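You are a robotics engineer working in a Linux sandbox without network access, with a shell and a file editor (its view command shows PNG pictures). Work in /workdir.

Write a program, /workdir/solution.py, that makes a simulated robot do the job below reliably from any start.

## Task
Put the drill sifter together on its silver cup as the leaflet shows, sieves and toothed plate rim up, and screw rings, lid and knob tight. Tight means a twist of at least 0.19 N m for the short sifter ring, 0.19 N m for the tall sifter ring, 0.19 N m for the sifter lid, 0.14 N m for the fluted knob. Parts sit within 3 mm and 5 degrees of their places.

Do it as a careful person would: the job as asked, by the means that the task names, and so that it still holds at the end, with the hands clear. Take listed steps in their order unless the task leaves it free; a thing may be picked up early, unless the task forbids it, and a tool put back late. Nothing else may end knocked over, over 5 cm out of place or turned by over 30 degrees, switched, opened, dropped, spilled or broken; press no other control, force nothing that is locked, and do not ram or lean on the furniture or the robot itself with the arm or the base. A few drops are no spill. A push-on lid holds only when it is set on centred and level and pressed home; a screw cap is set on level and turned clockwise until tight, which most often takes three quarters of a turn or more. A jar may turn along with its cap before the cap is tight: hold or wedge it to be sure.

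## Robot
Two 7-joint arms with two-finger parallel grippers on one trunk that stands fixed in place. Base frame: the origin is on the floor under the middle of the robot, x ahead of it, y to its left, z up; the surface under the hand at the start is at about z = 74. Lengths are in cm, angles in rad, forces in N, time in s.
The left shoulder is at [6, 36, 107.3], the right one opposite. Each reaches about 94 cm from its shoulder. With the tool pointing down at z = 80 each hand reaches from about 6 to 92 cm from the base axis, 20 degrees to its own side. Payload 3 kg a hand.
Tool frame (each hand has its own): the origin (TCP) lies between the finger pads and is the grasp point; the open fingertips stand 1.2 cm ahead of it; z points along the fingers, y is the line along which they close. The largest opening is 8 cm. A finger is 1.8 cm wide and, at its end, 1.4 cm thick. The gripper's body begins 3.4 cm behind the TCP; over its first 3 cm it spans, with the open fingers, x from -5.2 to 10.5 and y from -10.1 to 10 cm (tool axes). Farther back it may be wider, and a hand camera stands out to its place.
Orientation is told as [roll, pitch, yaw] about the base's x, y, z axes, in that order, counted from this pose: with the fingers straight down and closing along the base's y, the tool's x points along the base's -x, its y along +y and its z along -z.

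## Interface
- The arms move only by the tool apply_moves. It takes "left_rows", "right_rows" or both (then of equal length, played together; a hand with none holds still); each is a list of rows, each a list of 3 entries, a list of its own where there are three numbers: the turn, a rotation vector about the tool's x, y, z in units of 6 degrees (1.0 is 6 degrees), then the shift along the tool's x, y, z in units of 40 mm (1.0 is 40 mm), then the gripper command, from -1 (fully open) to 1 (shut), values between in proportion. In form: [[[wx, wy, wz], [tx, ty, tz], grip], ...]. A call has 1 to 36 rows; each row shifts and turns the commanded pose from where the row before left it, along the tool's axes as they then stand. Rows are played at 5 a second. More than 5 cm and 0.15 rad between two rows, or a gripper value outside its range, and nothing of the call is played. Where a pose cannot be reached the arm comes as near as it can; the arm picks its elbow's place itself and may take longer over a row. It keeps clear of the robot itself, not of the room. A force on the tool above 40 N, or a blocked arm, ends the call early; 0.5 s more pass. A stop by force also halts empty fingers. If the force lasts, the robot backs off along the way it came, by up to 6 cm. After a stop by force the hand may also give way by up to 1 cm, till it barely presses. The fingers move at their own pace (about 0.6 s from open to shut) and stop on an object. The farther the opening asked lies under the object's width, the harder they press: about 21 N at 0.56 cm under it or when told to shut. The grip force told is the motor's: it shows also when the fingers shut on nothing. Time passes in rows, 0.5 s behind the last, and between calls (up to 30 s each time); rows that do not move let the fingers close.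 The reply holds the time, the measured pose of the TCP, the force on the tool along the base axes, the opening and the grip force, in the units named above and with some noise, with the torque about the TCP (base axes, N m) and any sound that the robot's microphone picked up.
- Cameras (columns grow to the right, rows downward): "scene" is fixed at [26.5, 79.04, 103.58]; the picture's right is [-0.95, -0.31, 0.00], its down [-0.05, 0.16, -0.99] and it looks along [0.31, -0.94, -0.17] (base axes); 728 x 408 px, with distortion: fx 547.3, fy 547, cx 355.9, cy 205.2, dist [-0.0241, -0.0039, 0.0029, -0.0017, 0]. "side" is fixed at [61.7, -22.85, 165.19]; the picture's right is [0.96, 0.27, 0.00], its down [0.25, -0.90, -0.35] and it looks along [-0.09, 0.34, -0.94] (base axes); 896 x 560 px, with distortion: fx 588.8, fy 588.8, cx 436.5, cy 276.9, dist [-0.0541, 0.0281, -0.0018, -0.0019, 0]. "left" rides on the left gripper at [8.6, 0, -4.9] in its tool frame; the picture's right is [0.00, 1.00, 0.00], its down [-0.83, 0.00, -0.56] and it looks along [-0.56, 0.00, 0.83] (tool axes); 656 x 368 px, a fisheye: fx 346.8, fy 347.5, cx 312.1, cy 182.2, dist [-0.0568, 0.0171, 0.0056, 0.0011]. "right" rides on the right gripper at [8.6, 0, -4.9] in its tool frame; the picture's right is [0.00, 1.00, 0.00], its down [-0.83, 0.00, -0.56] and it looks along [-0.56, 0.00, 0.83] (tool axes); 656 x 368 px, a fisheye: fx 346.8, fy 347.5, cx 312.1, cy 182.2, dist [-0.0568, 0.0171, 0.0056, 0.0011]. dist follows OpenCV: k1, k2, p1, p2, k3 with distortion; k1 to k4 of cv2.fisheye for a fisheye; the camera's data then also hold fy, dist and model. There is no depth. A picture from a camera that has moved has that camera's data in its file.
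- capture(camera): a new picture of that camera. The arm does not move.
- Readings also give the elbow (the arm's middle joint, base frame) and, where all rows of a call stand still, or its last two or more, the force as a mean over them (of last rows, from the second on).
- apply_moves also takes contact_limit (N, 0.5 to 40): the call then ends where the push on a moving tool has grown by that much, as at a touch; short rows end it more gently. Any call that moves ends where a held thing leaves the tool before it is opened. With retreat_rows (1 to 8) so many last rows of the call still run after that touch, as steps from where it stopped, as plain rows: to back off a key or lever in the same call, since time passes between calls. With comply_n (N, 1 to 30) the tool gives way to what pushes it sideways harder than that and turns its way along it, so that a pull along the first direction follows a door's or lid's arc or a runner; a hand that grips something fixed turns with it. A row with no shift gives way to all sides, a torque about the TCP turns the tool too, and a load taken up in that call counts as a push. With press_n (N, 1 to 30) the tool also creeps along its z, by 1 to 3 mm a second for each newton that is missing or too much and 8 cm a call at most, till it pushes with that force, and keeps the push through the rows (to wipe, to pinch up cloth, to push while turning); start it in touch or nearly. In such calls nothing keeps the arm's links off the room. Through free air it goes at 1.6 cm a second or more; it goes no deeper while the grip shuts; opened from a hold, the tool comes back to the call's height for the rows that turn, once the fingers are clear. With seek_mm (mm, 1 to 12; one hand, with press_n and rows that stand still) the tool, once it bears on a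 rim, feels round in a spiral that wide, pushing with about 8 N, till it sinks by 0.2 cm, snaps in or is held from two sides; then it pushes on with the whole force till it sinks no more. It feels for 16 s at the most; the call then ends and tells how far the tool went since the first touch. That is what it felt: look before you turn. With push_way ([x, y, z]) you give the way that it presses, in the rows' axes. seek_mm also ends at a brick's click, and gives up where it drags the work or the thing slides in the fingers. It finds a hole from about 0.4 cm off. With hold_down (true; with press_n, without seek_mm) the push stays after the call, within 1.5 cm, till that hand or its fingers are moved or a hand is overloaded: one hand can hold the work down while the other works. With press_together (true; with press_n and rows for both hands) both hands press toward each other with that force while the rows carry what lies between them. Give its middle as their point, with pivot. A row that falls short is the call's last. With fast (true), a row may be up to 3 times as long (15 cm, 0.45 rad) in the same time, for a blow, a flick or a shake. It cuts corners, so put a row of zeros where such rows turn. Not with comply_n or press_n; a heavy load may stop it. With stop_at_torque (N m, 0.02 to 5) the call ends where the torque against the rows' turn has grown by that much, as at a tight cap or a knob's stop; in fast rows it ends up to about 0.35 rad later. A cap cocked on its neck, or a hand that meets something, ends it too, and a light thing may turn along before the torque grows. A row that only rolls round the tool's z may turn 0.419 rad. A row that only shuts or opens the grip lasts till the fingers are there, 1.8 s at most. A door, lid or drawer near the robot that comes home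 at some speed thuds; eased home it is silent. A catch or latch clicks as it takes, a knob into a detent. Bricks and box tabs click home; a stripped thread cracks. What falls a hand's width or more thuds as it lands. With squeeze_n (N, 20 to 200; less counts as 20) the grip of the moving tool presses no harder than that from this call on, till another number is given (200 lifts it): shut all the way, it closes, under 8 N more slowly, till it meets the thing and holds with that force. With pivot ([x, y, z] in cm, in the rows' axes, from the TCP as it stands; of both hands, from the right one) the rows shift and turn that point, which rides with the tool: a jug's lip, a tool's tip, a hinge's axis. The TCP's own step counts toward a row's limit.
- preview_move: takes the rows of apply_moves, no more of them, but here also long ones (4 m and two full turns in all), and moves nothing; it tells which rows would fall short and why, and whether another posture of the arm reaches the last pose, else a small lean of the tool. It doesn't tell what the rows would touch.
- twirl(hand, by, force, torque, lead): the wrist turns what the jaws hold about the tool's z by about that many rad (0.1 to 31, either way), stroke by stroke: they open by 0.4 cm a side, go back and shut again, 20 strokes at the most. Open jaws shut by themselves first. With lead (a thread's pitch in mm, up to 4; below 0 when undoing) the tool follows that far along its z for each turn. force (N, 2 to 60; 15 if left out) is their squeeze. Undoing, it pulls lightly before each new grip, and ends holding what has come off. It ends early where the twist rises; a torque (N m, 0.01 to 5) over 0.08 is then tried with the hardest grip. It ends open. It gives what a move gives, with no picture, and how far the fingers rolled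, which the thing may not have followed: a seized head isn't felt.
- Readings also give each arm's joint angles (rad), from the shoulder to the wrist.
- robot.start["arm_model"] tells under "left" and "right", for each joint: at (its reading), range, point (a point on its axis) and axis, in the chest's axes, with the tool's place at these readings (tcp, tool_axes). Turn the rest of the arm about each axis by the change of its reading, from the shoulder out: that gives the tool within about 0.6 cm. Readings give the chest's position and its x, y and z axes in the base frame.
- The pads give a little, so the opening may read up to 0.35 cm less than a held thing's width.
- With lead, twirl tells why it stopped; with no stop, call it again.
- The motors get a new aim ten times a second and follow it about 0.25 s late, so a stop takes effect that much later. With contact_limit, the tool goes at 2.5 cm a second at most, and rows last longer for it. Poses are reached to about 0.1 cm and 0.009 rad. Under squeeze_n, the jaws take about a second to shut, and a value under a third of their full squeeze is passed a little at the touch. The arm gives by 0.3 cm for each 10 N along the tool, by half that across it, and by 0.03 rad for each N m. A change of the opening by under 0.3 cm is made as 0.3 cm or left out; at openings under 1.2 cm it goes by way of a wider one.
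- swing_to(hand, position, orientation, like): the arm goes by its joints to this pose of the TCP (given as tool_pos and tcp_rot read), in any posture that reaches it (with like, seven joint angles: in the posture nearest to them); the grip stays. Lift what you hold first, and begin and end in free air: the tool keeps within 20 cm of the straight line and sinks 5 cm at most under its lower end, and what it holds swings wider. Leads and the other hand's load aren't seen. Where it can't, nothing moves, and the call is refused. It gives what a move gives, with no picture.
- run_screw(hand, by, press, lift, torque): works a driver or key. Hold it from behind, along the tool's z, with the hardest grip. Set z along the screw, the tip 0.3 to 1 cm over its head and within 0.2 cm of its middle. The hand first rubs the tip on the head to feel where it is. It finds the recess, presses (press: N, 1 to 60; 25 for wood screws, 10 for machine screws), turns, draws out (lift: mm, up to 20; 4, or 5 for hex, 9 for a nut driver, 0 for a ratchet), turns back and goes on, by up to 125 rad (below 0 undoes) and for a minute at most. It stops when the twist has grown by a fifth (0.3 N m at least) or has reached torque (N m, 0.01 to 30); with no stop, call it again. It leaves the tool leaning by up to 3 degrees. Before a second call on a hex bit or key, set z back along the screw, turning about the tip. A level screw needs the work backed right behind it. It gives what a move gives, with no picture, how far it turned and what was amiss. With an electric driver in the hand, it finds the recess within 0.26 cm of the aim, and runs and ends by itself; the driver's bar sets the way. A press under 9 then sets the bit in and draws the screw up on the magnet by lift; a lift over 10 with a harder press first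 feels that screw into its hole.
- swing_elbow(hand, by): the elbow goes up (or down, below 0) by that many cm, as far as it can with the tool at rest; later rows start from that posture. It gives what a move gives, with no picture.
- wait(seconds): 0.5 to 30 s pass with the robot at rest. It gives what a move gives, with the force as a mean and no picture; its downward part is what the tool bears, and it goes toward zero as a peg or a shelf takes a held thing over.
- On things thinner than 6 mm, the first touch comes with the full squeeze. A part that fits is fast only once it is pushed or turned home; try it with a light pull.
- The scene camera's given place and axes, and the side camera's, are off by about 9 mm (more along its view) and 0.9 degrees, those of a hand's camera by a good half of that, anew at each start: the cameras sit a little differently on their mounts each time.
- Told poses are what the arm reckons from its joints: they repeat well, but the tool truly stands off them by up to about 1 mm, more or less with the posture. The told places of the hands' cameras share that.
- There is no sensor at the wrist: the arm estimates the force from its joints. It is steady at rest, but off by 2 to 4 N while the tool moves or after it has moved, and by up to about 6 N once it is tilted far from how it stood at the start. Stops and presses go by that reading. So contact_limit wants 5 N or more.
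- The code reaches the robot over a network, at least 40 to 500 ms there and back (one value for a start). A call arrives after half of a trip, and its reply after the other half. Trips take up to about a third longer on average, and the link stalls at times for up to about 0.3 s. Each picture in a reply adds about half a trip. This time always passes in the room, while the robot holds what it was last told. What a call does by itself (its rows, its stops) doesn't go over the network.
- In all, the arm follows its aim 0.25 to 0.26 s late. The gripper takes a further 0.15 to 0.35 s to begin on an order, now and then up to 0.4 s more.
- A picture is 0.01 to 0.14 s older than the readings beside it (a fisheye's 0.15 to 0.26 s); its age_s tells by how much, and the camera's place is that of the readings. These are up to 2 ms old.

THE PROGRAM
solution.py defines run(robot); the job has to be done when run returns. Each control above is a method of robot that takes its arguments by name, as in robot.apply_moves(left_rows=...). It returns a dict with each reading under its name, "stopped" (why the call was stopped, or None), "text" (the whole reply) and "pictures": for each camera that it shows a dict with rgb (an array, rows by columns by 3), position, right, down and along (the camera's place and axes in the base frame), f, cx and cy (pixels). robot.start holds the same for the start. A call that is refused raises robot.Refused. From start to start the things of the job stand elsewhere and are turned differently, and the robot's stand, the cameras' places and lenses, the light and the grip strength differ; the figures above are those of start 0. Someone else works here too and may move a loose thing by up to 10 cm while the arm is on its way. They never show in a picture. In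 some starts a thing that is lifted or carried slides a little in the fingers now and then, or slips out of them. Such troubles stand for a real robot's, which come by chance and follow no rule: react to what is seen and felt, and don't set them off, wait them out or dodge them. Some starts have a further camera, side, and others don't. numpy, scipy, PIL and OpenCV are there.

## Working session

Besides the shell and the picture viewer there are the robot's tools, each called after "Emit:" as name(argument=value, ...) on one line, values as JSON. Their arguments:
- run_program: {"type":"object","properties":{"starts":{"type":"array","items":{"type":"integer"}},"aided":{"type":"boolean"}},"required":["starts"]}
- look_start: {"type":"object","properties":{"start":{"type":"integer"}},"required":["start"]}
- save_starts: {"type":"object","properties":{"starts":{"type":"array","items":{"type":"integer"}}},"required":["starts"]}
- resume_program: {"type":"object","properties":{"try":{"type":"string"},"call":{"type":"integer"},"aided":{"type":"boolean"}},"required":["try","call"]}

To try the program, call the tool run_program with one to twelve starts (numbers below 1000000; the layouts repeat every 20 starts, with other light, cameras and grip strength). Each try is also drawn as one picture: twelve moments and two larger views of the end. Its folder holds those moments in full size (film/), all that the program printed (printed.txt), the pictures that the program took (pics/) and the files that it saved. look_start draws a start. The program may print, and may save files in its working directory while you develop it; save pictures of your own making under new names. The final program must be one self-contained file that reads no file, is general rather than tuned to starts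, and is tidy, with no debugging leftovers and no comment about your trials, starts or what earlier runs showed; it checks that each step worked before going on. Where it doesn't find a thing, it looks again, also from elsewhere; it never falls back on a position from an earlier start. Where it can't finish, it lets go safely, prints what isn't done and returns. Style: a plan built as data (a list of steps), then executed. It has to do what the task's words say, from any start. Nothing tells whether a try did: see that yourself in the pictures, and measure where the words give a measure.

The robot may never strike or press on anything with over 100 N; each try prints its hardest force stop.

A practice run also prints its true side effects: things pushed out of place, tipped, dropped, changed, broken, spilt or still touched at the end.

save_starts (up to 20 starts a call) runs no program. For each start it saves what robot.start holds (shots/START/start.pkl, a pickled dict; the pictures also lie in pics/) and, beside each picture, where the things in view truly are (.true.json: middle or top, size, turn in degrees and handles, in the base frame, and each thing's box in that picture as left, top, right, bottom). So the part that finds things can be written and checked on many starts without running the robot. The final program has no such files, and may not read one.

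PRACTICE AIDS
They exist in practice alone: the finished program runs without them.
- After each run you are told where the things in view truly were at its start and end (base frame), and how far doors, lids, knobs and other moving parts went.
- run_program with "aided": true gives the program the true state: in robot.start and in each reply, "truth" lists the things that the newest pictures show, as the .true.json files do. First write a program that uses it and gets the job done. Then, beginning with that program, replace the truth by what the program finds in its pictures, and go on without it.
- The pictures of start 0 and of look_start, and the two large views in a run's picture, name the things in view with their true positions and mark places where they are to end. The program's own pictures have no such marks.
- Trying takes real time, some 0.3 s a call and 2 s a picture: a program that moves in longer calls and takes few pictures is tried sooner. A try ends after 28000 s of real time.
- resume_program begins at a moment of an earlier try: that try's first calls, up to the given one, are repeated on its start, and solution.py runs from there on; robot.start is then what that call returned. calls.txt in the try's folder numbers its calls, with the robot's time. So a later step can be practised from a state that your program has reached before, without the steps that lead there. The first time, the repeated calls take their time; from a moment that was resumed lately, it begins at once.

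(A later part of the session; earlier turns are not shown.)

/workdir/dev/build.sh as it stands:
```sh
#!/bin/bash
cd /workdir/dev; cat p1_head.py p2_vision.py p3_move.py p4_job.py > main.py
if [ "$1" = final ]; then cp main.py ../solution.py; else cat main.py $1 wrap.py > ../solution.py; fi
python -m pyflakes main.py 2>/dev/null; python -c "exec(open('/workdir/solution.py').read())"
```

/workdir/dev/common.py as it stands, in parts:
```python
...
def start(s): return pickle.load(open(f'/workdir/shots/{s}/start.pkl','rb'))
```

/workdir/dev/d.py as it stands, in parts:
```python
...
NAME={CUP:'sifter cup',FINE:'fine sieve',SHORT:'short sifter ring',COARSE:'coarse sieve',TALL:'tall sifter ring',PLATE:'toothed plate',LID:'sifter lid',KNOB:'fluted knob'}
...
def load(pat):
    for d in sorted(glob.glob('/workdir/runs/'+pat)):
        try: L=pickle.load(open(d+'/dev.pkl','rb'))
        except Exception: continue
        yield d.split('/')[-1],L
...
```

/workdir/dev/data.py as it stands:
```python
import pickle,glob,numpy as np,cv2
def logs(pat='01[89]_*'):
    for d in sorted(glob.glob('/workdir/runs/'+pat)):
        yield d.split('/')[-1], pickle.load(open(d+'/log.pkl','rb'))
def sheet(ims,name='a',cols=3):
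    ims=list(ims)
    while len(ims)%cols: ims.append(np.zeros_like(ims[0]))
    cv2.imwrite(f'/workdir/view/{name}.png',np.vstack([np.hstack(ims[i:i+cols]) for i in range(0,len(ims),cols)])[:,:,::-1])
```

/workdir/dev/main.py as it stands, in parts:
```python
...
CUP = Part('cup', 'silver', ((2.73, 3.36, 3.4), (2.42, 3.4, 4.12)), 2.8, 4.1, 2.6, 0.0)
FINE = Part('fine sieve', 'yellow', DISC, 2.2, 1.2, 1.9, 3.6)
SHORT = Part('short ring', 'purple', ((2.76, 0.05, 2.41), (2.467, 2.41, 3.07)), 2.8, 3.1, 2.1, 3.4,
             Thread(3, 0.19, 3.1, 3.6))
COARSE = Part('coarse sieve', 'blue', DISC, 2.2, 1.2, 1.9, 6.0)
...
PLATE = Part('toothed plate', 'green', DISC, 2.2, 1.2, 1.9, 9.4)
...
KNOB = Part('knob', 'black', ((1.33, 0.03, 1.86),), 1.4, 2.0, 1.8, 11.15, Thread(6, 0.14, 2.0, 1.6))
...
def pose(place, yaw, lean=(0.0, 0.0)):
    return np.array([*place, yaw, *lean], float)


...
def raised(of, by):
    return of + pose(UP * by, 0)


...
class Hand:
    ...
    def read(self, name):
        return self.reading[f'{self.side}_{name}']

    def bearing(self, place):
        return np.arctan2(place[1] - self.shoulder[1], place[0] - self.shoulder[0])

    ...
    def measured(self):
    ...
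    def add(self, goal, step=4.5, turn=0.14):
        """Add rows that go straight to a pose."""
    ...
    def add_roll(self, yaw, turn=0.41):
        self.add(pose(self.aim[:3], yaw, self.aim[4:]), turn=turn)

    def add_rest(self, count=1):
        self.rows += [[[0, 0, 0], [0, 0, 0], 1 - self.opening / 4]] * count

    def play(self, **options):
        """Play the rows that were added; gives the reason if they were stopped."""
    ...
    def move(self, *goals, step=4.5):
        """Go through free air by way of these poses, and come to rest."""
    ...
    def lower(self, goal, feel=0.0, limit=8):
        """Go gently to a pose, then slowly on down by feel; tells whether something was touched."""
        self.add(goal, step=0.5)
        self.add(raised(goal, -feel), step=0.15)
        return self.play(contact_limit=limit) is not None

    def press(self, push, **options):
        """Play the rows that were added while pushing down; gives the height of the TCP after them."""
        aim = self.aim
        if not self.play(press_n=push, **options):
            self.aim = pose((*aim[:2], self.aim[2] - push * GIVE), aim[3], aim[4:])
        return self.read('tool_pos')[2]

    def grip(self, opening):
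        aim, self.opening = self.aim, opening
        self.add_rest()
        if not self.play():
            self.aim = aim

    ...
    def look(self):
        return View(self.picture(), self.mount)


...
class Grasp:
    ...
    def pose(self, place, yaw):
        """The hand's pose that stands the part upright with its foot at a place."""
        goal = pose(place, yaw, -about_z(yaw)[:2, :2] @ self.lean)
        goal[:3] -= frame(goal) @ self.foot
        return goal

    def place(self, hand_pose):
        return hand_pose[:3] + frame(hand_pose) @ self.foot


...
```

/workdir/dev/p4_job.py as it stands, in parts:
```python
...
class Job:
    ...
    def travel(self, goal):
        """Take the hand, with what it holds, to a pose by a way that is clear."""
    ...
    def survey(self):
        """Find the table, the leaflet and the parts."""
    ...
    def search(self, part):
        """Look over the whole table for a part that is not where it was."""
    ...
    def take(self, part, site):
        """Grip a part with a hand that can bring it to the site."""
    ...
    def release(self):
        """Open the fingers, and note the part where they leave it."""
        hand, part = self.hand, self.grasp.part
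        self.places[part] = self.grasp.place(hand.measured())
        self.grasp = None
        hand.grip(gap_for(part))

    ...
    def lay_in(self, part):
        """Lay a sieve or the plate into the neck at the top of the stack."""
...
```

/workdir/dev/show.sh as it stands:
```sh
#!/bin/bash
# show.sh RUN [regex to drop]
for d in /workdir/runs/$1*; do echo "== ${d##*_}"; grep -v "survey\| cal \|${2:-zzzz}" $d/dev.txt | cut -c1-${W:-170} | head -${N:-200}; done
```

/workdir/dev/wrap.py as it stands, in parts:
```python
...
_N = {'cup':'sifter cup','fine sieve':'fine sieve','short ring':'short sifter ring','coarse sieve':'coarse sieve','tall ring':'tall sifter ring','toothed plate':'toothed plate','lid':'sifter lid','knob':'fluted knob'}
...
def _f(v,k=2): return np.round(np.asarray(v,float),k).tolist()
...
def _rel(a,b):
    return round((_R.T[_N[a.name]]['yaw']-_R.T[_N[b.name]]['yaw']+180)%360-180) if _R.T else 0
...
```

```bash
cd /workdir/dev; for s in 1 24; do ./show.sh 023_start$s"" "DONE" ; done | head -80; ./show.sh 023_start34 "grip\|DONE"; grep -h "peck\|slide\|\^\|~\|!\|: " ../runs/023_start[057]/dev.txt | cut -c1-150; grep -h CHECK ../runs/023_*/dev.txt | awk '{print $7,$NF=="row"||$(NF-1)=="row"?"STOP":"-"}' | tr '\n' ';'
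```

```text
== start1
[24 t33] grip left cup True [53.72, 4.1, 74.0] cup[53.7, 4.1] z74.0 t0 y-106 w 5.51 26.6 [-0.28, 0.08, 0.15, 0.0, -0.0]
[29 t44] set down [40.0, -16.0] cup[39.9, -16.0] z74.0 t0 y-106
[45 t70] grip right fine sieve True [50.98, -24.32, 74.0] fine s[50.9, -24.2] z74.0 t0 y-58 w 4.23 27.4 [-0.05, 0.0, 0.08, 0.0, 0.01]
[50 t79]   peck True off [-0.0, 0.0] z 77.6 t 0 0 est 77.58
[50 t79] seat right F-1.8 M0.16 est [39.89, -15.89, 77.58] fine s[39.9, -16.0] z77.6 t0 y-47 cup[39.9, -16.0] z74.0 t0 y-106
[58 t88] grip right short ring True [50.8, -4.79, 74.0] short [50.8, -4.8] z74.0 t0 y-179 w 5.48 26.7 [-0.09, 0.0, 0.36, 0.0, -0.07]
[63 t98]   peck True off [0.1, -0.0] z 78.0 t 1 1 est 78.03
[63 t98] seat right F-1.4 M0.21 est [39.91, -15.99, 78.03] short [40.0, -16.1] z78.0 t1 y-160 cup[39.9, -16.1] z74.0 t1 y-106
[70 t113]   s16 h0.50 F15.9 M0.06 shor+105 e [0.7, -0.1] cupyaw 127.0  
[75 t125]   s29 h0.29 F27.0 M0.12 shor-170 e [0.6, 0.1] cupyaw 104.0  
[80 t136]   s29 h0.28 F31.6 M0.15 shor+133 e [-0.1, -0.1] cupyaw 102.0 CHECK 
[85 t146]   s29 h0.19 F28.4 M0.15 shor-21 e [0.4, -0.2] cupyaw -42.0  
[90 t158]   s29 h0.20 F26.0 M0.25 shor-21 e [0.3, -0.2] cupyaw 21.0  
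[95 t167]   s29 h0.23 F3.5 M0.01 shor-20 e [0.1, -0.0] cupyaw 12.0 CHECK stopped in row 5 (
screw_on: the short ring does not go down
END shor-19 ['cup', 'fine ', 'short']
== start24
[24 t38] grip left fine sieve True [52.59, 13.64, 74.0] fine s[52.6, 13.6] z74.0 t0 y153 w 4.24 42.1 [-0.06, 0.0, 0.02, 0.0, 0.0]
[29 t50]   peck True off [0.0, -0.0] z 77.6 t 0 0 est 77.59
[29 t50] seat left F0.8 M0.03 est [53.21, -18.42, 77.59] fine s[53.2, -18.4] z77.6 t0 y151 cup[53.2, -18.4] z74.0 t0 y-111
[37 t60] grip left short ring True [52.36, -4.3, 74.0] short [52.5, -4.3] z74.0 t0 y83 w 5.52 42.0 [-0.04, 0.0, 0.04, 0.0, 0.01]
[42 t72]   peck True off [-0.0, -0.0] z 78.0 t 0 0 est 77.97
[42 t72] seat left F1.2 M0.07 est [53.17, -18.1, 77.97] short [53.2, -18.2] z78.0 t0 y83 cup[53.2, -18.2] z74.0 t0 y-112
[49 t88]   s16 h0.41 F16.0 M0.19 shor-8 e [0.1, -0.1] cupyaw -126.0  
[54 t101]   s29 h0.24 F29.2 M0.08 shor+57 e [0.2, -0.2] cupyaw -129.0  
[59 t113]   s29 h0.22 F28.1 M0.14 shor+2 e [0.3, -0.1] cupyaw -131.0 CHECK 
[64 t124]   s29 h0.18 F28.6 M0.24 shor-43 e [0.2, -0.3] cupyaw -24.0  
[69 t137]   s29 h0.18 F29.5 M0.3 shor-46 e [0.2, -0.1] cupyaw 48.0  
[74 t147]   s29 h0.21 F7.1 M0.17 shor-47 e [0.3, -0.2] cupyaw 41.0 CHECK stopped in row 6 (
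[82 t158] grip left coarse sieve True [66.83, 16.87, 74.0] coarse[66.9, 16.9] z74.0 t0 y-126 w 4.26 41.9 [-0.02, 0.0, 0.05, 0.0, -0.01]
[87 t169]   peck True off [0.1, 0.0] z 80.9 t 0 0 est 80.92
[93 t195]   peck True off [0.2, 0.1] z 80.6 t 2 0 est 80.66
   ^ call 94 ['seat', 'note']: coarse sieve in hand [0.02, -0.0, -1.21, 0.13] -> [0.07, -0.0, -1.19, 0.53]
[96 t214]   slide [0.14, -0.03, 0.04, 0.0, -0.16] coarse[53.2, -19.9] z88.0 t8 y-137
[99 t221]   peck True off [0.2, -0.1] z 80.2 t 8 0 est 80.49
lay_in: the coarse sieve does not go into its seat
   ~ call 101: sifter cup [53.6, -20.2, 76.0] -> [66.7, 15.5, 76.0] tilt 0
   ~ call 101: fine sieve [53.7, -20.2, 78.6] -> [66.9, 15.4, 78.6] tilt 53
   ~ call 101: toothed plate [67.2, 6.5, 74.6] -> [68.9, 7.2, 74.6] tilt 0
   ~ call 101: short sifter ring [53.6, -20.2, 79.1] -> [66.7, 15.5, 79.1] tilt 0
   ~ call 101: sifter lid [62.1, -8.8, 75.4] -> [63.8, -8.0, 75.4] tilt 0
   ! call 101 ['set_down', 'travel', 'move'] stopped in row 15 (left hand): the force on the tool passed its limit at 40 N (the readings are from after the stop); the com
Traceback (most recent call last):
  File "solution.py", line 950, in run
    getattr(job, action)(*([part] if part else []))
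    ~~~~~~~~~~~~~~~~~~~~^^^^^^^^^^^^^^^^^^^^^^^^^^^
  File "solution.py", line 1003, in wrapped
    r=f(*a,**k)
  File "solution.py", line 879, in lay_in
    self.seat(part)
    ~~~~~~~~~^^^^^^
  File "solution.py", line 1003, in wrapped
    r=f(*a,**k)
  File "solution.py", line 875, in seat
    raise Trouble(f'the {part.name} does not go into its seat')
<run_path>.Trouble: the coarse sieve does not go into its seat

During handling of the above exception, another exception occurred:

Traceback (most recent call last):
  File "solution.py", line 1041, in run
    try: _inner(_R)
         ~~~~~~^^^^
  File "solution.py", line 956, in run
    job.let_go()
    ~~~~~~~~~~^^
  File "solution.py", line 938, in let_go
    self.set_down(self.places[part], hand.aim[3])
    ~~~~~~~~~~~~~^^^^^^^^^^^^^^^^^^^^^^^^^^^^^^^^
  File "solution.py", line 1003, in wrapped
    r=f(*a,**k)
  File "solution.py", line 810, in set_down
    self.travel(self.grasp.pose((*place[:2], TABLE + CARRY_HEIGHT), yaw))
    ~~~~~~~~~~~^^^^^^^^^^^^^^^^^^^^^^^^^^^^^^^^^^^^^^^^^^^^^^^^^^^^^^^^^^
  File "solution.py", line 615, in travel
    hand.move(*routes[int(np.argmax(gaps))][1:], step=3.5 if load else 4.5)
    ~~~~~~~~~^^^^^^^^^^^^^^^^^^^^^^^^^^^^^^^^^^^^^^^^^^^^^^^^^^^^^^^^^^^^^^
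  File "solution.py", line 434, in move
    raise Trouble(f'the {self.side} hand was stopped: {stopped}')
== start34
[29 t43] set down [52.0, 12.0] cup[52.1, 12.0] z74.0 t0 y-91
[39 t58]   peck True off [0.0, -0.1] z 77.6 t 0 0 est 77.63
[39 t58] seat left F1.1 M0.08 est [52.06, 11.99, 77.63] fine s[52.1, 11.9] z77.6 t0 y76 cup[52.1, 12.0] z74.0 t0 y-91
[52 t76]   peck True off [-0.0, -0.0] z 78.0 t 0 0 est 78.02
[52 t76] seat left F1.3 M0.17 est [52.04, 11.9, 78.02] short [52.1, 11.9] z78.0 t0 y-94 cup[52.1, 11.9] z74.0 t0 y-92
[59 t90]   s16 h0.40 F16.6 M0.06 shor-13 e [0.1, -0.1] cupyaw -103.0  
[64 t102]   s29 h0.25 F25.9 M-0.02 shor+51 e [0.2, -0.1] cupyaw -105.0  
[69 t112]   s29 h0.21 F28.4 M0.18 shor-6 e [0.2, -0.1] cupyaw -105.0 CHECK 
[74 t122]   s29 h0.05 F29.0 M0.06 shor+60 e [0.3, -0.1] cupyaw -110.0  
[79 t134]   s29 h0.00 F29.1 M-0.03 shor+8 e [0.1, -0.4] cupyaw 5.0  
[84 t146]   s29 h-0.01 F28.3 M0.04 shor+7 e [0.1, -0.0] cupyaw 77.0  
[89 t154]   s29 h0.04 F1.8 M0.2 shor+7 e [0.2, -0.1] cupyaw 70.0 CHECK stopped in row 4 (
[100 t174]   peck True off [0.0, -0.0] z 80.0 t 0 0 est 80.02
[100 t174] seat left F0.9 M0.03 est [52.83, 10.84, 80.02] coarse[52.9, 10.8] z80.0 t0 y175 cup[52.9, 10.8] z74.0 t0 y70
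[113 t193]   peck True off [0.0, 0.0] z 80.4 t 0 0 est 80.45
[113 t193] seat left F-0.2 M-0.02 est [52.92, 10.67, 80.45] tall r[52.9, 10.6] z80.4 t0 y-2 cup[52.9, 10.6] z74.0 t0 y70
[120 t208]   s16 h0.42 F14.0 M0.04 tall-15 e [0.2, -0.1] cupyaw 61.0  
[125 t220]   s29 h0.23 F29.0 M0.09 tall+48 e [0.1, -0.1] cupyaw 60.0  
[130 t230]   s29 h0.25 F2.4 M0.14 tall+12 e [0.1, -0.0] cupyaw 60.0 CHECK stopped in row 9 (
[135 t239]   s29 h0.06 F27.0 M0.04 tall+76 e [0.1, -0.0] cupyaw 58.0  
[140 t251]   s29 h0.03 F28.2 M0.07 tall+9 e [0.2, -0.3] cupyaw -173.0  
[145 t260]   s29 h0.08 F2.0 M0.02 tall+9 e [0.3, -0.1] cupyaw 179.0 CHECK stopped in row 5 (
[156 t278]   peck True off [-0.1, -0.0] z 83.4 t 0 0 est 83.4
[156 t278] seat left F1.4 M0.11 est [53.85, 10.02, 83.4] toothe[53.8, 10.0] z83.4 t0 y106 cup[53.9, 10.0] z74.0 t0 y179
[180 t316]   peck True off [0.0, -0.0] z 83.8 t 0 0 est 83.86
[180 t316] seat right F-1.1 M0.0 est [53.87, 10.07, 83.86] lid[53.8, 10.0] z83.8 t0 y72 cup[53.8, 10.0] z74.0 t0 y179
[187 t331]   s16 h0.33 F16.4 M0.04 lid-15 e [0.1, 0.2] cupyaw 170.0  
[192 t343]   s29 h0.17 F26.7 M0.13 lid+52 e [0.0, 0.2] cupyaw 165.0  
[197 t353]   s29 h0.13 F28.1 M0.13 lid-4 e [0.1, 0.0] cupyaw 164.0 CHECK 
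[202 t363]   s29 h-0.04 F26.4 M-0.05 lid+62 e [0.1, 0.3] cupyaw 159.0  
[207 t375]   s29 h-0.08 F29.6 M0.25 lid+9 e [0.3, 0.4] cupyaw -85.0  
[212 t383]   s29 h-0.02 F1.2 M-0.01 lid+9 e [0.0, 0.3] cupyaw -90.0 CHECK stopped in row 4 (
[224 t408]   peck True off [0.2, -0.1] z 86.0 t 0 0 est 86.0
[225 t425] seat left F7.5 M-0.13 est [54.5, 12.11, 85.78] knob[54.5, 12.0] z85.7 t0 y49 cup[54.5, 12.0] z74.0 t0 y-66
[232 t439]   s16 h0.48 F16.0 M0.11 knob-20 e [0.1, -0.0] cupyaw -68.0  
[237 t451]   s29 h0.39 F26.4 M0.14 knob+43 e [0.1, -0.1] cupyaw -69.0  
[242 t460]   s29 h0.43 F1.2 M0.18 knob+27 e [0.0, -0.1] cupyaw -69.0 CHECK stopped in row 5 (
[247 t470]   s29 h0.29 F28.0 M0.0 knob+90 e [0.1, -0.1] cupyaw -70.0  
[252 t481]   s29 h0.20 F27.1 M-0.1 knob+152 e [0.1, -0.1] cupyaw -70.0  
[257 t493]   s29 h0.12 F27.9 M-0.01 knob-146 e [0.1, -0.1] cupyaw -70.0  
[262 t505]   s29 h0.06 F26.9 M0.02 knob-83 e [0.0, -0.1] cupyaw -71.0  
[267 t516]   s29 h-0.02 F28.9 M0.26 knob+23 e [0.1, -0.2] cupyaw -82.0  
[272 t528]   s29 h-0.01 F27.1 M0.09 knob+23 e [0.6, -0.2] cupyaw 64.0  
[277 t537]   s29 h0.02 F2.1 M0.11 knob+23 e [0.0, -0.1] cupyaw 63.0 CHECK stopped in row 5 (
END shor+7 tall+9 lid+8 knob+23 ['cup', 'fine ', 'short', 'coars', 'tall ', 'tooth', 'lid', 'knob']
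[50 t100]   peck True off [-0.1, -0.1] z 77.6 t 0 0 est 77.59
[63 t123]   peck True off [0.0, -0.0] z 78.0 t 0 0 est 78.04
[111 t245]   peck True off [0.0, -0.1] z 80.2 t 0 0 est 80.23
[125 t288]   peck True off [0.0, -0.0] z 80.4 t 0 0 est 80.42
[168 t395]   peck True off [0.0, 0.0] z 83.4 t 0 0 est 83.43
[181 t421]   peck True off [-0.1, 0.0] z 83.8 t 0 0 est 83.83
[226 t534]   slide [-0.05, 0.05, 0.15, 0.0, -0.04] knob[50.0, 12.0] z94.1 t1 y-176
[229 t542]   peck True off [-0.0, 0.0] z 85.8 t 0 0 est 85.75
   ~ call 276: sifter cup [50.8, 14.0, 76.0] -> [52.2, 14.8, 76.0] tilt 0
   ~ call 276: fine sieve [50.8, 14.1, 78.2] -> [52.2, 14.8, 78.2] tilt 0
   ~ call 276: coarse sieve [50.8, 14.1, 80.6] -> [52.2, 14.8, 80.6] tilt 0
   ~ call 276: toothed plate [50.8, 14.1, 84.0] -> [52.2, 14.8, 84.0] tilt 0
   ~ call 276: short sifter ring [50.8, 14.0, 79.0] -> [52.2, 14.8, 78.9] tilt 0
   ~ call 276: tall sifter ring [50.8, 14.0, 81.9] -> [52.2, 14.8, 81.9] tilt 0
   ~ call 276: sifter lid [50.8, 14.0, 84.6] -> [52.2, 14.8, 84.6] tilt 0
   ~ call 276: fluted knob [50.8, 14.0, 86.1] -> [52.2, 14.8, 86.1] tilt 0
   ~ call 283: sifter cup [52.2, 14.8, 76.1] -> [54.2, 14.6, 76.1] tilt 1
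   ~ call 283: fine sieve [52.2, 14.8, 78.2] -> [54.2, 14.6, 78.2] tilt 1
   ~ call 283: coarse sieve [52.2, 14.8, 80.6] -> [54.2, 14.6, 80.6] tilt 1
   ~ call 283: toothed plate [52.3, 14.9, 84.0] -> [54.2, 14.5, 84.0] tilt 1
   ~ call 283: short sifter ring [52.2, 14.8, 79.0] -> [54.2, 14.5, 79.0] tilt 1
   ~ call 283: tall sifter ring [52.2, 14.8, 81.9] -> [54.2, 14.5, 81.9] tilt 1
   ~ call 283: sifter lid [52.3, 14.9, 84.6] -> [54.2, 14.5, 84.6] tilt 1
   ~ call 283: fluted knob [52.3, 14.9, 86.1] -> [54.2, 14.5, 86.1] tilt 1
[29 t42]   peck True off [-0.1, -0.0] z 77.6 t 1 0 est 77.61
[42 t61]   peck True off [-0.0, 0.0] z 78.0 t 0 0 est 78.0
[85 t146]   peck True off [-0.1, 0.1] z 80.5 t 0 0 est 80.47
[99 t183]   peck True off [0.1, 0.1] z 80.4 t 0 0 est 80.43
[142 t270]   peck True off [0.1, 0.0] z 83.4 t 1 0 est 83.44
[166 t309]   peck True off [0.0, -0.0] z 83.8 t 0 0 est 83.84
[209 t398]   peck True off [0.0, 0.1] z 85.7 t 0 0 est 85.75
   ~ call 256: sifter cup [56.5, 8.0, 76.1] -> [60.6, 8.6, 76.1] tilt 2
   ~ call 256: fine sieve [56.5, 8.0, 78.2] -> [60.6, 8.4, 78.3] tilt 2
   ~ call 256: coarse sieve [56.6, 8.0, 80.6] -> [60.5, 8.5, 80.7] tilt 2
   ~ call 256: toothed plate [56.5, 8.0, 84.0] -> [60.5, 8.3, 84.1] tilt 2
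   ~ call 256: short sifter ring [56.5, 8.0, 79.0] -> [60.6, 8.5, 79.0] tilt 2
   ~ call 256: tall sifter ring [56.5, 8.0, 81.9] -> [60.5, 8.4, 82.0] tilt 2
   ~ call 256: sifter lid [56.5, 8.0, 84.6] -> [60.5, 8.3, 84.7] tilt 2
   ~ call 256: fluted knob [56.5, 8.0, 86.1] -> [60.4, 8.3, 86.2] tilt 2
   ~ call 263: sifter cup [60.6, 8.6, 76.1] -> [62.9, 8.2, 76.0] tilt 0
   ~ call 263: fine sieve [60.7, 8.6, 78.2] -> [62.9, 8.2, 78.2] tilt 0
   ~ call 263: coarse sieve [60.6, 8.7, 80.6] -> [63.0, 8.2, 80.6] tilt 0
   ~ call 263: toothed plate [60.6, 8.6, 84.0] -> [62.9, 8.2, 84.0] tilt 0
   ~ call 263: short sifter ring [60.6, 8.6, 79.0] -> [62.9, 8.2, 79.0] tilt 0
   ~ call 263: tall sifter ring [60.6, 8.6, 81.9] -> [62.9, 8.2, 81.9] tilt 0
   ~ call 263: sifter lid [60.6, 8.6, 84.6] -> [62.9, 8.2, 84.6] tilt 1
   ~ call 263: fluted knob [60.6, 8.7, 86.2] -> [62.9, 8.2, 86.1] tilt 1
[39 t62]   peck True off [-0.0, 0.0] z 77.6 t 0 0 est 77.51
[52 t80]   peck True off [0.0, 0.0] z 78.0 t 0 0 est 77.99
   ! call 64 ['screw_on', 'stroke', 'press'] stopped in row 7 (left hand): the force on the tool passed its limit at 40 N (the readings are from after
[105 t187]   peck True off [-0.1, -0.1] z 80.0 t 0 0 est 79.99
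[118 t206]   peck True off [0.2, 0.1] z 80.4 t 1 1 est 80.43
[166 t305]   peck True off [0.1, 0.0] z 83.4 t 0 0 est 83.45
[190 t340]   peck True off [-0.0, 0.0] z 83.8 t 0 0 est 83.84
[230 t425]   slide [-0.17, 0.2, 0.01, 0.0, 0.01] knob[47.0, 4.4] z93.9 t1 y142
[233 t431]   peck True off [-0.1, 0.1] z 86.0 t 0 0 est 85.99
shor+32 -;shor+6 -;tall+2 -;tall+7 -;lid+1 -;lid+6 -;knob-15 -;knob-1 -;shor+133 -;shor-20 -;shor+2 -;shor-47 -;shor-6 -;shor+7 -;tall+12 -;tall+9 -;lid-4 -;lid+9 -;knob+27 -;knob+23 -;shor-2 -;shor+8 -;tall-2 -;tall+8 -;lid+3 -;lid+7 -;knob+32 -;knob-1 -;shor-53 -;shor+7 -;tall+59 -;tall+5 -;lid+36 -;lid+8 -;knob-5 -;knob+12 -;
```

```bash
cd /workdir/dev; cat > u4.py <<'E'
from d import *
import re
for n,L in load('023_*'):
    last={}
    for i,e in enumerate(L):
        for p in (FINE,COARSE,PLATE):
            t=e['T'].get(NAME[p])
            if t and p.name in e.get('built',[p.name]) and t['centre'][2]>77 and abs(t['tilt']-last.get(p,0))>5:
                print(n,e['n'],e['at'],p.name,last.get(p,0),'->',t['tilt'],t['centre'],e['T'][NAME[CUP]]['centre'],e['T'][NAME[CUP]]['tilt']); last[p]=t['tilt']
for n,L in load('023_start[12]*'):
    for e in L:
        if e['kind']=='move' and (60<e['n']<71 if n[-1]=='1' else 50<e['n']<65):
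            f=lambda p:(e['T'][NAME[p]]['centre'],e['T'][NAME[p]]['tilt'],e['T'][NAME[p]]['yaw']); s=e['side']
            print(e['n'],e['at'][-1],f(CUP),f(FINE),f(SHORT),e['r'][s+'_tool_pos'],e['r'][s+'_wrist_force'])
for n,L in load('023_start5'):
    for e in L:
        if e['kind']=='move' and 248<e['n']<265: s=e['side']; print(e['n'],e['at'][-1],e['aim'].round(2),e['r'][s+'_tool_pos'],e['r'][s+'_tcp_rot'],e['r'][s+'_wrist_force'],e['T'][NAME[KNOB]]['centre'])
for n,L in load('023_*'):
    print(n,[(re.search(r'row (\d+)',e['r']['stopped']).group(1)+('T' if 'torque' in e['r']['stopped'] else 'F')) if e['r']['stopped'] else '-' for a,e in zip(L,L[1:]) if e['kind']=='move' and e['at'][-2:]==['stroke','press']])
print([e['r']['stopped'] for e in L if e['kind']=='move' and e['r']['stopped'] and 'torque' in e['r']['stopped']][:2])
E
python u4.py | cut -c1-260
```

```text
023_start0 63 ['screw_on', 'seat', 'lower'] fine sieve 0 -> 9 [46.1, 5.9, 78.5] [46.1, 5.8, 76.1] 0
023_start0 64 ['_run_code', 'screw_on', 'press'] fine sieve 9 -> 0 [46.4, 5.7, 78.2] [46.4, 5.7, 76.1] 0
023_start1 63 ['screw_on', 'seat', 'lower'] fine sieve 0 -> 19 [40.0, -16.2, 78.6] [39.9, -16.1, 76.1] 1
023_start1 86 ['_run_code', 'screw_on', 'stroke'] fine sieve 19 -> 25 [41.9, -15.6, 78.6] [41.9, -15.6, 76.0] 0
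023_start24 42 ['screw_on', 'seat', 'lower'] fine sieve 0 -> 79 [53.2, -18.2, 78.7] [53.2, -18.2, 76.1] 0
023_start24 88 ['_run_code', 'lay_in', 'seat'] fine sieve 79 -> 60 [53.2, -19.9, 78.7] [53.1, -19.9, 76.0] 0
023_start24 94 ['_run_code', 'lay_in', 'seat'] fine sieve 60 -> 53 [53.4, -20.1, 78.6] [53.3, -20.0, 76.0] 0
023_start24 94 ['_run_code', 'lay_in', 'seat'] coarse sieve 0 -> 8 [53.3, -20.0, 81.1] [53.3, -20.0, 76.0] 0
61 lower ([39.9, -16.0, 76.0], 0, -106.0) ([39.9, -16.0, 78.2], 0, -47.0) ([39.9, -16.0, 81.9], 0, -160.0) [39.86, -16.06, 82.45] [3.1, -0.2, -1.0]
63 lower ([39.9, -16.1, 76.1], 1, -106.0) ([40.0, -16.2, 78.6], 19, -44.0) ([40.0, -16.1, 79.6], 1, -160.0) [39.96, -16.12, 80.16] [0.1, -1.0, -1.4]
64 press ([40.0, -16.1, 76.0], 0, -180.0) ([40.0, -16.1, 78.6], 20, -119.0) ([40.0, -16.1, 79.6], 0, 114.0) [40.02, -16.08, 80.1] [1.2, -0.3, 7.5]
65 grip ([40.0, -16.1, 76.0], 0, -180.0) ([39.9, -16.2, 78.6], 20, -119.0) ([40.0, -16.1, 79.6], 0, 114.0) [40.01, -16.11, 80.1] [1.2, -0.2, -0.3]
66 stroke ([40.0, -16.1, 76.0], 0, -180.0) ([39.9, -16.2, 78.6], 20, -119.0) ([40.0, -16.1, 79.6], 0, 114.0) [39.94, -16.12, 84.85] [0.7, 0.6, -1.2]
67 move ([40.0, -16.1, 76.0], 0, -180.0) ([39.9, -16.2, 78.6], 20, -119.0) ([40.0, -16.1, 79.6], 0, 114.0) [39.86, -15.97, 84.85] [1.0, 0.8, -1.8]
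69 stroke ([40.0, -16.1, 76.0], 0, -180.0) ([40.0, -16.2, 78.6], 20, -119.0) ([40.0, -16.1, 79.6], 0, 114.0) [40.19, -15.91, 82.36] [1.8, -0.1, 0.7]
70 press ([40.8, -16.0, 76.1], 0, 127.0) ([40.7, -16.0, 78.6], 20, 82.0) ([40.8, -16.0, 79.4], 0, 178.0) [40.53, -15.77, 82.22] [4.4, 2.3, 15.9]
51 move ([53.1, -18.4, 76.0], 0, -126.0) ([53.1, -18.4, 78.7], 79, 166.0) ([53.1, -18.4, 79.4], 0, 61.0) [52.98, -18.25, 84.62] [0.0, -0.8, -0.3]
53 stroke ([53.1, -18.4, 76.0], 0, -125.0) ([53.1, -18.4, 78.7], 79, 166.0) ([53.1, -18.4, 79.4], 0, 61.0) [53.1, -18.46, 82.15] [-2.2, 3.0, 11.2]
54 press ([53.3, -18.6, 76.0], 0, -129.0) ([53.3, -18.6, 78.7], 79, 162.0) ([53.3, -18.6, 79.2], 0, 123.0) [53.31, -18.65, 81.96] [0.6, 1.9, 29.2]
55 stroke ([53.2, -18.6, 76.0], 0, -129.0) ([53.2, -18.5, 78.7], 78, 161.0) ([53.2, -18.6, 79.2], 0, 123.0) [53.04, -18.43, 84.17] [0.2, 0.7, 0.7]
56 move ([53.2, -18.6, 76.0], 0, -129.0) ([53.2, -18.5, 78.7], 78, 161.0) ([53.2, -18.6, 79.2], 0, 123.0) [53.09, -18.36, 84.4] [-0.1, 0.1, 0.6]
58 stroke ([53.2, -18.6, 76.0], 0, -129.0) ([53.3, -18.6, 78.7], 77, 162.0) ([53.2, -18.6, 79.2], 0, 123.0) [53.13, -18.6, 81.99] [-2.8, 2.8, 10.9]
59 press ([53.4, -18.7, 76.0], 0, -131.0) ([53.5, -18.7, 78.7], 77, 158.0) ([53.4, -18.7, 79.2], 0, 66.0) [53.35, -18.66, 81.94] [-3.6, 5.1, 28.1]
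60 stroke ([53.4, -18.7, 76.0], 0, -131.0) ([53.4, -18.7, 78.7], 77, 158.0) ([53.4, -18.7, 79.2], 0, 66.0) [53.03, -18.62, 84.14] [0.0, 0.0, -0.2]
61 move ([53.4, -18.7, 76.0], 0, -131.0) ([53.4, -18.7, 78.7], 77, 158.0) ([53.4, -18.7, 79.2], 0, 66.0) [53.23, -18.5, 84.42] [-1.6, -0.8, 0.1]
63 stroke ([53.4, -18.8, 76.0], 0, -131.0) ([53.4, -18.7, 78.7], 77, 158.0) ([53.4, -18.8, 79.2], 0, 66.0) [53.35, -18.85, 81.97] [-4.0, 3.2, 11.0]
64 press ([53.5, -19.0, 76.0], 0, -24.0) ([53.4, -19.0, 78.7], 79, -102.0) ([53.5, -19.0, 79.1], 0, 128.0) [53.53, -19.11, 81.9] [-0.1, 0.2, 28.6]
250 stroke [56.12  7.48 87.94  4.08  0.    0.  ] [56.21, 7.51, 88.48] [0.002, 0.003, -2.201] [-1.4, -2.0, 11.4] [56.2, 7.5, 86.2]
251 press [56.12  7.48 87.94 -1.12  0.    0.  ] [56.45, 7.88, 88.38] [0.014, 0.007, -1.113] [-2.5, 1.1, 25.9] [56.5, 8.0, 86.1]
252 stroke [56.12  7.48 90.88  4.09  0.    0.  ] [56.18, 7.53, 90.52] [0.002, -0.001, -2.184] [0.1, 0.2, -1.6] [56.5, 8.0, 86.1]
253 move [56.12  7.48 90.88  4.09  0.    0.  ] [56.09, 7.44, 90.84] [0.002, -0.002, -2.187] [-0.2, -0.8, -1.1] [56.5, 8.0, 86.1]
255 stroke [56.41  8.05 87.8   4.1   0.    0.  ] [56.49, 8.14, 88.43] [0.0, 0.002, -2.192] [-1.7, -2.0, 9.8] [56.5, 8.0, 86.1]
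256 press [56.41  8.05 87.8  -1.1   0.    0.  ] [56.54, 8.24, 86.45] [0.007, 0.007, -1.113] [0.2, 1.5, 5.5] [60.4, 8.3, 86.2]
257 stroke [56.41  8.05 88.95  4.1   0.    0.  ] [56.42, 8.06, 89.89] [0.0, 0.003, -2.182] [0.2, 0.4, -1.1] [60.6, 8.6, 86.1]
258 move [56.41  8.05 88.95  4.1   0.    0.  ] [56.43, 8.09, 89.0] [0.0, 0.003, -2.192] [-0.4, 0.4, -0.6] [60.6, 8.6, 86.1]
260 move [60.53  8.63 88.95  4.07  0.    0.  ] [60.51, 8.59, 88.91] [-0.005, -0.003, -2.216] [-0.3, 0.7, -1.0] [60.6, 8.6, 86.1]
262 stroke [60.55  8.66 85.87  4.07  0.    0.  ] [60.69, 8.7, 88.42] [0.003, 0.002, -2.217] [-1.5, -0.5, 0.4] [60.6, 8.7, 86.2]
263 press [60.69  8.7  88.42 -1.13 -0.   -0.  ] [61.03, 9.15, 88.37] [0.037, 0.005, -1.128] [3.8, 5.6, 28.9] [62.9, 8.2, 86.1]
264 stroke [60.69  8.7  90.87  4.07 -0.   -0.  ] [60.56, 8.68, 90.17] [0.005, 0.002, -2.212] [-1.2, -0.3, -1.2] [62.9, 8.2, 86.1]
023_start0 ['-', '-', '-', '-', '-', '-', '7T', '-', '-', '-', '-', '-', '5T', '-', '-', '-', '-', '-', '-', '4T', '-', '-', '-', '-', '-', '-', '-', '-', '-', '-', '5T']
023_start1 ['-', '-', '-', '-', '-', '5T']
023_start24 ['-', '-', '-', '-', '-', '6T']
023_start34 ['-', '-', '-', '-', '-', '-', '4T', '-', '-', '9T', '-', '-', '5T', '-', '-', '-', '-', '-', '4T', '-', '-', '5T', '-', '-', '-', '-', '-', '-', '5T']
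023_start5 ['-', '-', '-', '-', '-', '6T', '-', '-', '-', '-', '-', '6T', '-', '-', '-', '-', '-', '4T', '-', '-', '5T', '-', '-', '-', '-', '-', '-', '-', '5T']
023_start7 ['-', '7F', '4T', '-', '-', '-', '-', '5T', '-', '-', '4T', '-', '-', '-', '4T', '-', '-', '5T', '-', '-', '5T', '-', '-', '-', '-', '-', '-', '-', '-', '-', '5T']
['stopped in row 4 (left hand): the torque grew by the amount asked; the commanded pose is now the measured one', 'stopped in row 5 (left hand): the torque grew by the amount asked; the commanded pose is now the measured one']
```

```bash
cd /workdir/dev; cat > x2.py <<'E'

def run(robot):
    job = Job(robot)
    job.survey(); job.make_room=lambda:None
    job.lay_in(FINE)
    rng=np.random.default_rng(int(abs(robot.start['left_tool_pos'][0]+robot.start['right_tool_pos'][1])*100))
    part=SHORT; job.take(part,job.site); hand=job.hand
    C=lambda p:np.array(robot.T[_N[p.name]]['centre']); Z=lambda p:robot.T[_N[p.name]]['foot_top_z'][0]; TL=lambda p:robot.T[_N[p.name]]['tilt']
    st=lambda:f"ring z{Z(part)} t{TL(part)} off{_f((C(part)-C(CUP))[:2],1)} cup z{Z(CUP)} sieve t{TL(FINE)} z{C(FINE)[2]} rel{_rel(SHORT,CUP)},{_rel(FINE,CUP)}"
    site=job.site.copy(); yaw=hand.bearing(site)
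    job.travel(job.grasp.pose((*site,80.3),yaw)); hand.look()
    for mode in ['drop .3','drop .5','drop .3','drop .5','drop .2','step','held','held']:
        hand.lower(job.grasp.pose((*site,79.5),yaw))
        site=job.grasp.place(hand.measured())[:2]+(C(CUP)-C(part))[:2]+rng.normal(0,.05,2)
        dz=job.grasp.place(hand.measured())[2]-Z(part)
        hand.lower(job.grasp.pose((*site,79.1+dz),yaw))
        if mode[:4]=='drop':
            t=hand.lower(job.grasp.pose((*site,78.6+dz),yaw),feel=0.6-float(mode[4:]),limit=6); a=st()
            g=job.grasp; job.release(); print(mode,t,a,'\n     =>',st())
            hand.lower(g.pose((*C(part)[:2]+job.places[part][:2]-site,78.0),yaw)); hand.grip(0); job.grasp=g
            g.foot[2]=Z(part)-hand.measured()[2]
        elif mode=='step':
            hand.lower(job.grasp.pose((*site,78.6+dz),yaw)); out=[]
            for z in np.arange(78.5,77.85,-.07):
                hand.add(job.grasp.pose((*site,z+dz),yaw)); a=hand.aim; hand.play(); hand.aim=a
                out.append(f"{hand.read('tool_pos')[2]+job.grasp.foot[2]-dz:.2f}:r{Z(part)},c{Z(CUP)},t{TL(FINE)},{_rel(FINE,CUP)},F{hand.read('wrist_force')[2]:.0f}")
            print('step',*out)
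        else:
            hand.lower(job.grasp.pose((*site,79+dz),yaw),feel=1.5,limit=6); print('held',st())
        hand.add_rest(2); hand.add_roll(hand.aim[3]+0.8,0.1); hand.press(10); a=st()
        hand.add(pose((*hand.aim[:2],hand.read('tool_pos')[2]+2),hand.aim[3]+0.5,hand.aim[4:]),step=0.2); hand.play()
        print('     undo',a,'| lifted',st())
        if Z(CUP)>74.3 or TL(FINE)>10: break
    hand.lower(raised(hand.aim,-1),feel=2); job.release(); hand.move(raised(hand.aim,5))
E
./build.sh x2.py
```

```text
(no output)
```

Emit:
run_program(starts=[5,24,25,44], aided=true)

```text
start 5: the program ran to its end; ended at 72 s after 50 calls; force stops 0; side effects: none; picture: runs/024_start5/film.png
truly, at the start (base frame, cm): sifter cup middle [53.9, 5.6, 76.0], turned 112.0 degrees; fine sieve middle [53.3, -3.4, 74.6], turned 117.0 degrees; coarse sieve middle [45.0, -16.4, 74.6], turned 63.0 degrees; toothed plate middle [58.4, 19.6, 74.6], turned -140.0 degrees; short sifter ring middle [39.5, -4.8, 75.5], turned 74.0 degrees; tall sifter ring middle [44.0, 17.9, 76.0], turned -143.0 degrees; sifter lid middle [52.5, -24.3, 75.4], turned 173.0 degrees; fluted knob middle [39.5, 2.7, 75.0], turned -51.0 degrees; leaflet middle [76.3, 8.0, 87.3], turned -88.0 degrees; teal t-shirt middle [52.6, -61.0, 76.4], its own corners (two of the hem, then the upper outer ends) [[51.9, -58.0, 74.1], [50.7, -60.2, 74.1], [54.9, -65.9, 74.1], [44.6, -59.4, 74.7]], the middle of its top edge [58.7, -60.9, 75.0], 23% lying open
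truly, at the end (base frame, cm): sifter cup middle [54.0, 5.6, 76.0], turned -179.0 degrees; fine sieve middle [53.9, 5.7, 78.2], turned -165.0 degrees; coarse sieve middle [45.0, -16.4, 74.6], turned 63.0 degrees; toothed plate middle [58.4, 19.6, 74.6], turned -140.0 degrees; short sifter ring middle [54.0, 5.6, 79.6], turned 151.0 degrees; tall sifter ring middle [44.0, 17.9, 76.0], turned -143.0 degrees; sifter lid middle [52.5, -24.3, 75.4], turned 173.0 degrees; fluted knob middle [39.5, 2.7, 75.0], turned -51.0 degrees; leaflet middle [76.3, 8.0, 87.3], turned -88.0 degrees; teal t-shirt middle [52.6, -61.0, 76.4], its own corners (two of the hem, then the upper outer ends) [[51.9, -58.0, 74.1], [50.7, -60.2, 74.1], [54.9, -65.9, 74.1], [44.6, -59.4, 74.7]], the middle of its top edge [58.7, -60.9, 75.0], 23% lying open
END ['cup', 'fine ']

start 24: the program ran to its end; ended at 101 s after 58 calls; force stops 0; side effects: none; picture: runs/024_start24/film.png
truly, at the start (base frame, cm): sifter cup middle [53.1, -18.4, 76.0], turned -111.0 degrees; fine sieve middle [52.6, 13.6, 74.6], turned 153.0 degrees; coarse sieve middle [66.8, 16.8, 74.6], turned -126.0 degrees; toothed plate middle [67.2, 6.5, 74.6], turned -106.0 degrees; short sifter ring middle [52.4, -4.4, 75.5], turned 83.0 degrees; tall sifter ring middle [66.2, 25.4, 76.0], turned 60.0 degrees; sifter lid middle [62.1, -8.8, 75.4], turned 5.0 degrees; fluted knob middle [59.0, 8.2, 75.0], turned 75.0 degrees; leaflet middle [85.1, 6.2, 87.3], turned -91.0 degrees; teal t-shirt middle [62.6, -61.0, 76.4], its own corners (two of the hem, then the upper outer ends) [[61.9, -58.0, 74.1], [60.7, -60.2, 74.1], [65.0, -65.9, 74.1], [54.6, -59.3, 74.7]], the middle of its top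 edge [68.7, -60.9, 75.0], 23% lying open
truly, at the end (base frame, cm): sifter cup middle [53.1, -18.4, 76.0], turned -40.0 degrees; fine sieve middle [53.1, -18.4, 78.2], turned -137.0 degrees; coarse sieve middle [66.8, 16.8, 74.6], turned -126.0 degrees; toothed plate middle [67.2, 6.5, 74.6], turned -106.0 degrees; short sifter ring middle [53.1, -18.4, 79.6], turned 158.0 degrees; tall sifter ring middle [66.2, 25.4, 76.0], turned 60.0 degrees; sifter lid middle [62.1, -8.8, 75.4], turned 5.0 degrees; fluted knob middle [59.0, 8.2, 75.0], turned 75.0 degrees; leaflet middle [85.1, 6.2, 87.3], turned -91.0 degrees; teal t-shirt middle [62.6, -61.0, 76.4], its own corners (two of the hem, then the upper outer ends) [[61.9, -58.0, 74.1], [60.7, -60.2, 74.1], [65.0, -65.9, 74.1], [54.6, -59.3, 74.7]], the middle of its top edge [68.7, -60.9, 75.0], 23% lying open
END ['cup', 'fine ']

start 25: the program ran to its end; ended at 74 s after 50 calls; force stops 0; side effects: none; picture: runs/024_start25/film.png
truly, at the start (base frame, cm): sifter cup middle [53.9, 5.6, 76.0], turned 112.0 degrees; fine sieve middle [53.3, -3.4, 74.6], turned 117.0 degrees; coarse sieve middle [45.0, -16.4, 74.6], turned 63.0 degrees; toothed plate middle [58.4, 19.6, 74.6], turned -140.0 degrees; short sifter ring middle [39.5, -4.8, 75.5], turned 74.0 degrees; tall sifter ring middle [44.0, 17.9, 76.0], turned -143.0 degrees; sifter lid middle [52.5, -24.3, 75.4], turned 173.0 degrees; fluted knob middle [39.5, 2.7, 75.0], turned -51.0 degrees; leaflet middle [76.3, 8.0, 87.3], turned -88.0 degrees; teal t-shirt middle [52.6, -61.0, 76.4], its own corners (two of the hem, then the upper outer ends) [[51.9, -58.0, 74.1], [50.7, -60.2, 74.1], [55.0, -65.9, 74.1],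 [44.6, -59.3, 74.7]], the middle of its top edge [58.7, -60.9, 75.0], 23% lying open
truly, at the end (base frame, cm): sifter cup middle [53.8, 5.6, 76.0], turned -178.0 degrees; fine sieve middle [53.9, 5.6, 78.2], turned -173.0 degrees; coarse sieve middle [45.0, -16.4, 74.6], turned 63.0 degrees; toothed plate middle [58.4, 19.6, 74.6], turned -140.0 degrees; short sifter ring middle [53.8, 5.6, 79.6], turned 151.0 degrees; tall sifter ring middle [44.0, 17.9, 76.0], turned -143.0 degrees; sifter lid middle [52.5, -24.3, 75.4], turned 173.0 degrees; fluted knob middle [39.5, 2.7, 75.0], turned -51.0 degrees; leaflet middle [76.3, 8.0, 87.3], turned -88.0 degrees; teal t-shirt middle [52.6, -61.0, 76.4], its own corners (two of the hem, then the upper outer ends) [[51.9, -58.0, 74.1], [50.7, -60.2, 74.1], [55.0, -65.9, 74.1], [44.6, -59.3, 74.7]], the middle of its top edge [58.7, -60.9, 75.0], 23% lying open
END ['cup', 'fine ']

start 44: the program ran to its end; ended at 75 s after 50 calls; force stops 0; side effects: none; picture: runs/024_start44/film.png
truly, at the start (base frame, cm): sifter cup middle [53.1, -18.4, 76.0], turned -111.0 degrees; fine sieve middle [52.6, 13.6, 74.6], turned 153.0 degrees; coarse sieve middle [66.8, 16.8, 74.6], turned -126.0 degrees; toothed plate middle [67.2, 6.5, 74.6], turned -106.0 degrees; short sifter ring middle [52.4, -4.4, 75.5], turned 83.0 degrees; tall sifter ring middle [66.2, 25.4, 76.0], turned 60.0 degrees; sifter lid middle [62.1, -8.8, 75.4], turned 5.0 degrees; fluted knob middle [59.0, 8.2, 75.0], turned 75.0 degrees; leaflet middle [85.1, 6.2, 87.3], turned -91.0 degrees
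truly, at the end (base frame, cm): sifter cup middle [53.1, -18.4, 76.0], turned -41.0 degrees; fine sieve middle [53.1, -18.4, 78.2], turned -138.0 degrees; coarse sieve middle [66.8, 16.8, 74.6], turned -126.0 degrees; toothed plate middle [67.2, 6.5, 74.6], turned -106.0 degrees; short sifter ring middle [53.1, -18.4, 79.6], turned 158.0 degrees; tall sifter ring middle [66.2, 25.4, 76.0], turned 60.0 degrees; sifter lid middle [62.1, -8.8, 75.4], turned 5.0 degrees; fluted knob middle [59.0, 8.2, 75.0], turned 75.0 degrees; leaflet middle [85.1, 6.2, 87.3], turned -91.0 degrees; teal t-shirt middle [62.6, -61.0, 76.4], its own corners (two of the hem, then the upper outer ends) [[61.9, -58.0, 74.1], [60.7, -60.2, 74.1], [64.9, -65.9, 74.1], [54.6, -59.4, 74.7]], the middle of its top edge [68.7, -60.9, 75.0], 23% lying open
END ['cup', 'fine ']
```

```bash
cd /workdir/dev; W=420 ./show.sh 024 "grip \|DONE\|seat \|peck\|\^"
```

```text
== start24
drop .3 False ring z78.4 t0 off[0.1, 0.0] cup z74.0 sieve t0 z78.2 rel-164,-97 
     => ring z78.0 t0 off[0.0, 0.0] cup z74.0 sieve t0 z78.2 rel-164,-96
   ~ call 55: sifter cup [53.2, -18.5, 76.0] -> [53.1, -18.4, 77.9] tilt 0
   ~ call 55: fine sieve [53.2, -18.5, 78.2] -> [53.1, -18.4, 80.1] tilt 0
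     undo ring z78.0 t0 off[0.0, 0.0] cup z74.0 sieve t0 z78.2 rel-161,-96 | lifted ring z79.9 t0 off[0.0, 0.0] cup z75.9 sieve t0 z80.1 rel-162,-96
   ~ call 56: sifter cup [53.1, -18.4, 77.9] -> [53.1, -18.4, 76.1] tilt 0
   ~ call 56: fine sieve [53.1, -18.4, 80.1] -> [53.1, -18.4, 78.2] tilt 0
END ['cup', 'fine ']
== start25
drop .3 False ring z78.3 t0 off[0.0, 0.0] cup z74.0 sieve t0 z78.2 rel-33,5 
     => ring z78.0 t0 off[0.0, 0.0] cup z74.0 sieve t0 z78.2 rel-33,5
   ~ call 47: sifter cup [54.0, 5.5, 76.1] -> [53.8, 5.6, 78.1] tilt 0
   ~ call 47: fine sieve [54.0, 5.5, 78.2] -> [53.8, 5.5, 80.2] tilt 0
     undo ring z78.0 t0 off[0.0, 0.0] cup z74.0 sieve t0 z78.2 rel-30,5 | lifted ring z80.0 t0 off[0.0, 0.0] cup z76.0 sieve t0 z80.2 rel-31,5
   ~ call 48: sifter cup [53.8, 5.6, 78.1] -> [53.9, 5.6, 76.1] tilt 0
   ~ call 48: fine sieve [53.8, 5.5, 80.2] -> [53.9, 5.5, 78.2] tilt 0
END ['cup', 'fine ']
== start44
drop .3 False ring z78.2 t0 off[-0.1, 0.1] cup z74.0 sieve t0 z78.2 rel-165,-98 
     => ring z78.0 t0 off[0.0, 0.0] cup z74.0 sieve t0 z78.2 rel-164,-97
   ~ call 47: sifter cup [53.2, -18.5, 76.0] -> [53.1, -18.4, 77.9] tilt 0
   ~ call 47: fine sieve [53.1, -18.5, 78.2] -> [53.1, -18.4, 80.0] tilt 0
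     undo ring z78.0 t0 off[0.0, 0.0] cup z74.0 sieve t0 z78.2 rel-162,-97 | lifted ring z79.8 t0 off[0.0, 0.0] cup z75.8 sieve t0 z80.0 rel-162,-97
   ~ call 48: sifter cup [53.1, -18.4, 77.9] -> [53.1, -18.4, 76.1] tilt 0
   ~ call 48: fine sieve [53.1, -18.4, 80.0] -> [53.1, -18.4, 78.2] tilt 0
END ['cup', 'fine ']
== start5
drop .3 False ring z78.2 t1 off[0.0, -0.1] cup z74.0 sieve t0 z78.2 rel-33,11 
     => ring z78.0 t0 off[0.0, 0.0] cup z74.0 sieve t0 z78.2 rel-33,14
   ~ call 47: sifter cup [54.1, 5.6, 76.0] -> [53.9, 5.7, 78.1] tilt 0
   ~ call 47: fine sieve [54.0, 5.7, 78.2] -> [53.9, 5.7, 80.2] tilt 0
     undo ring z78.0 t0 off[0.0, 0.0] cup z74.0 sieve t0 z78.2 rel-30,13 | lifted ring z80.0 t0 off[0.1, 0.0] cup z76.0 sieve t0 z80.2 rel-30,14
   ~ call 48: sifter cup [53.9, 5.7, 78.1] -> [54.0, 5.6, 76.1] tilt 0
   ~ call 48: fine sieve [53.9, 5.7, 80.2] -> [53.9, 5.7, 78.2] tilt 0
END ['cup', 'fine ']
```

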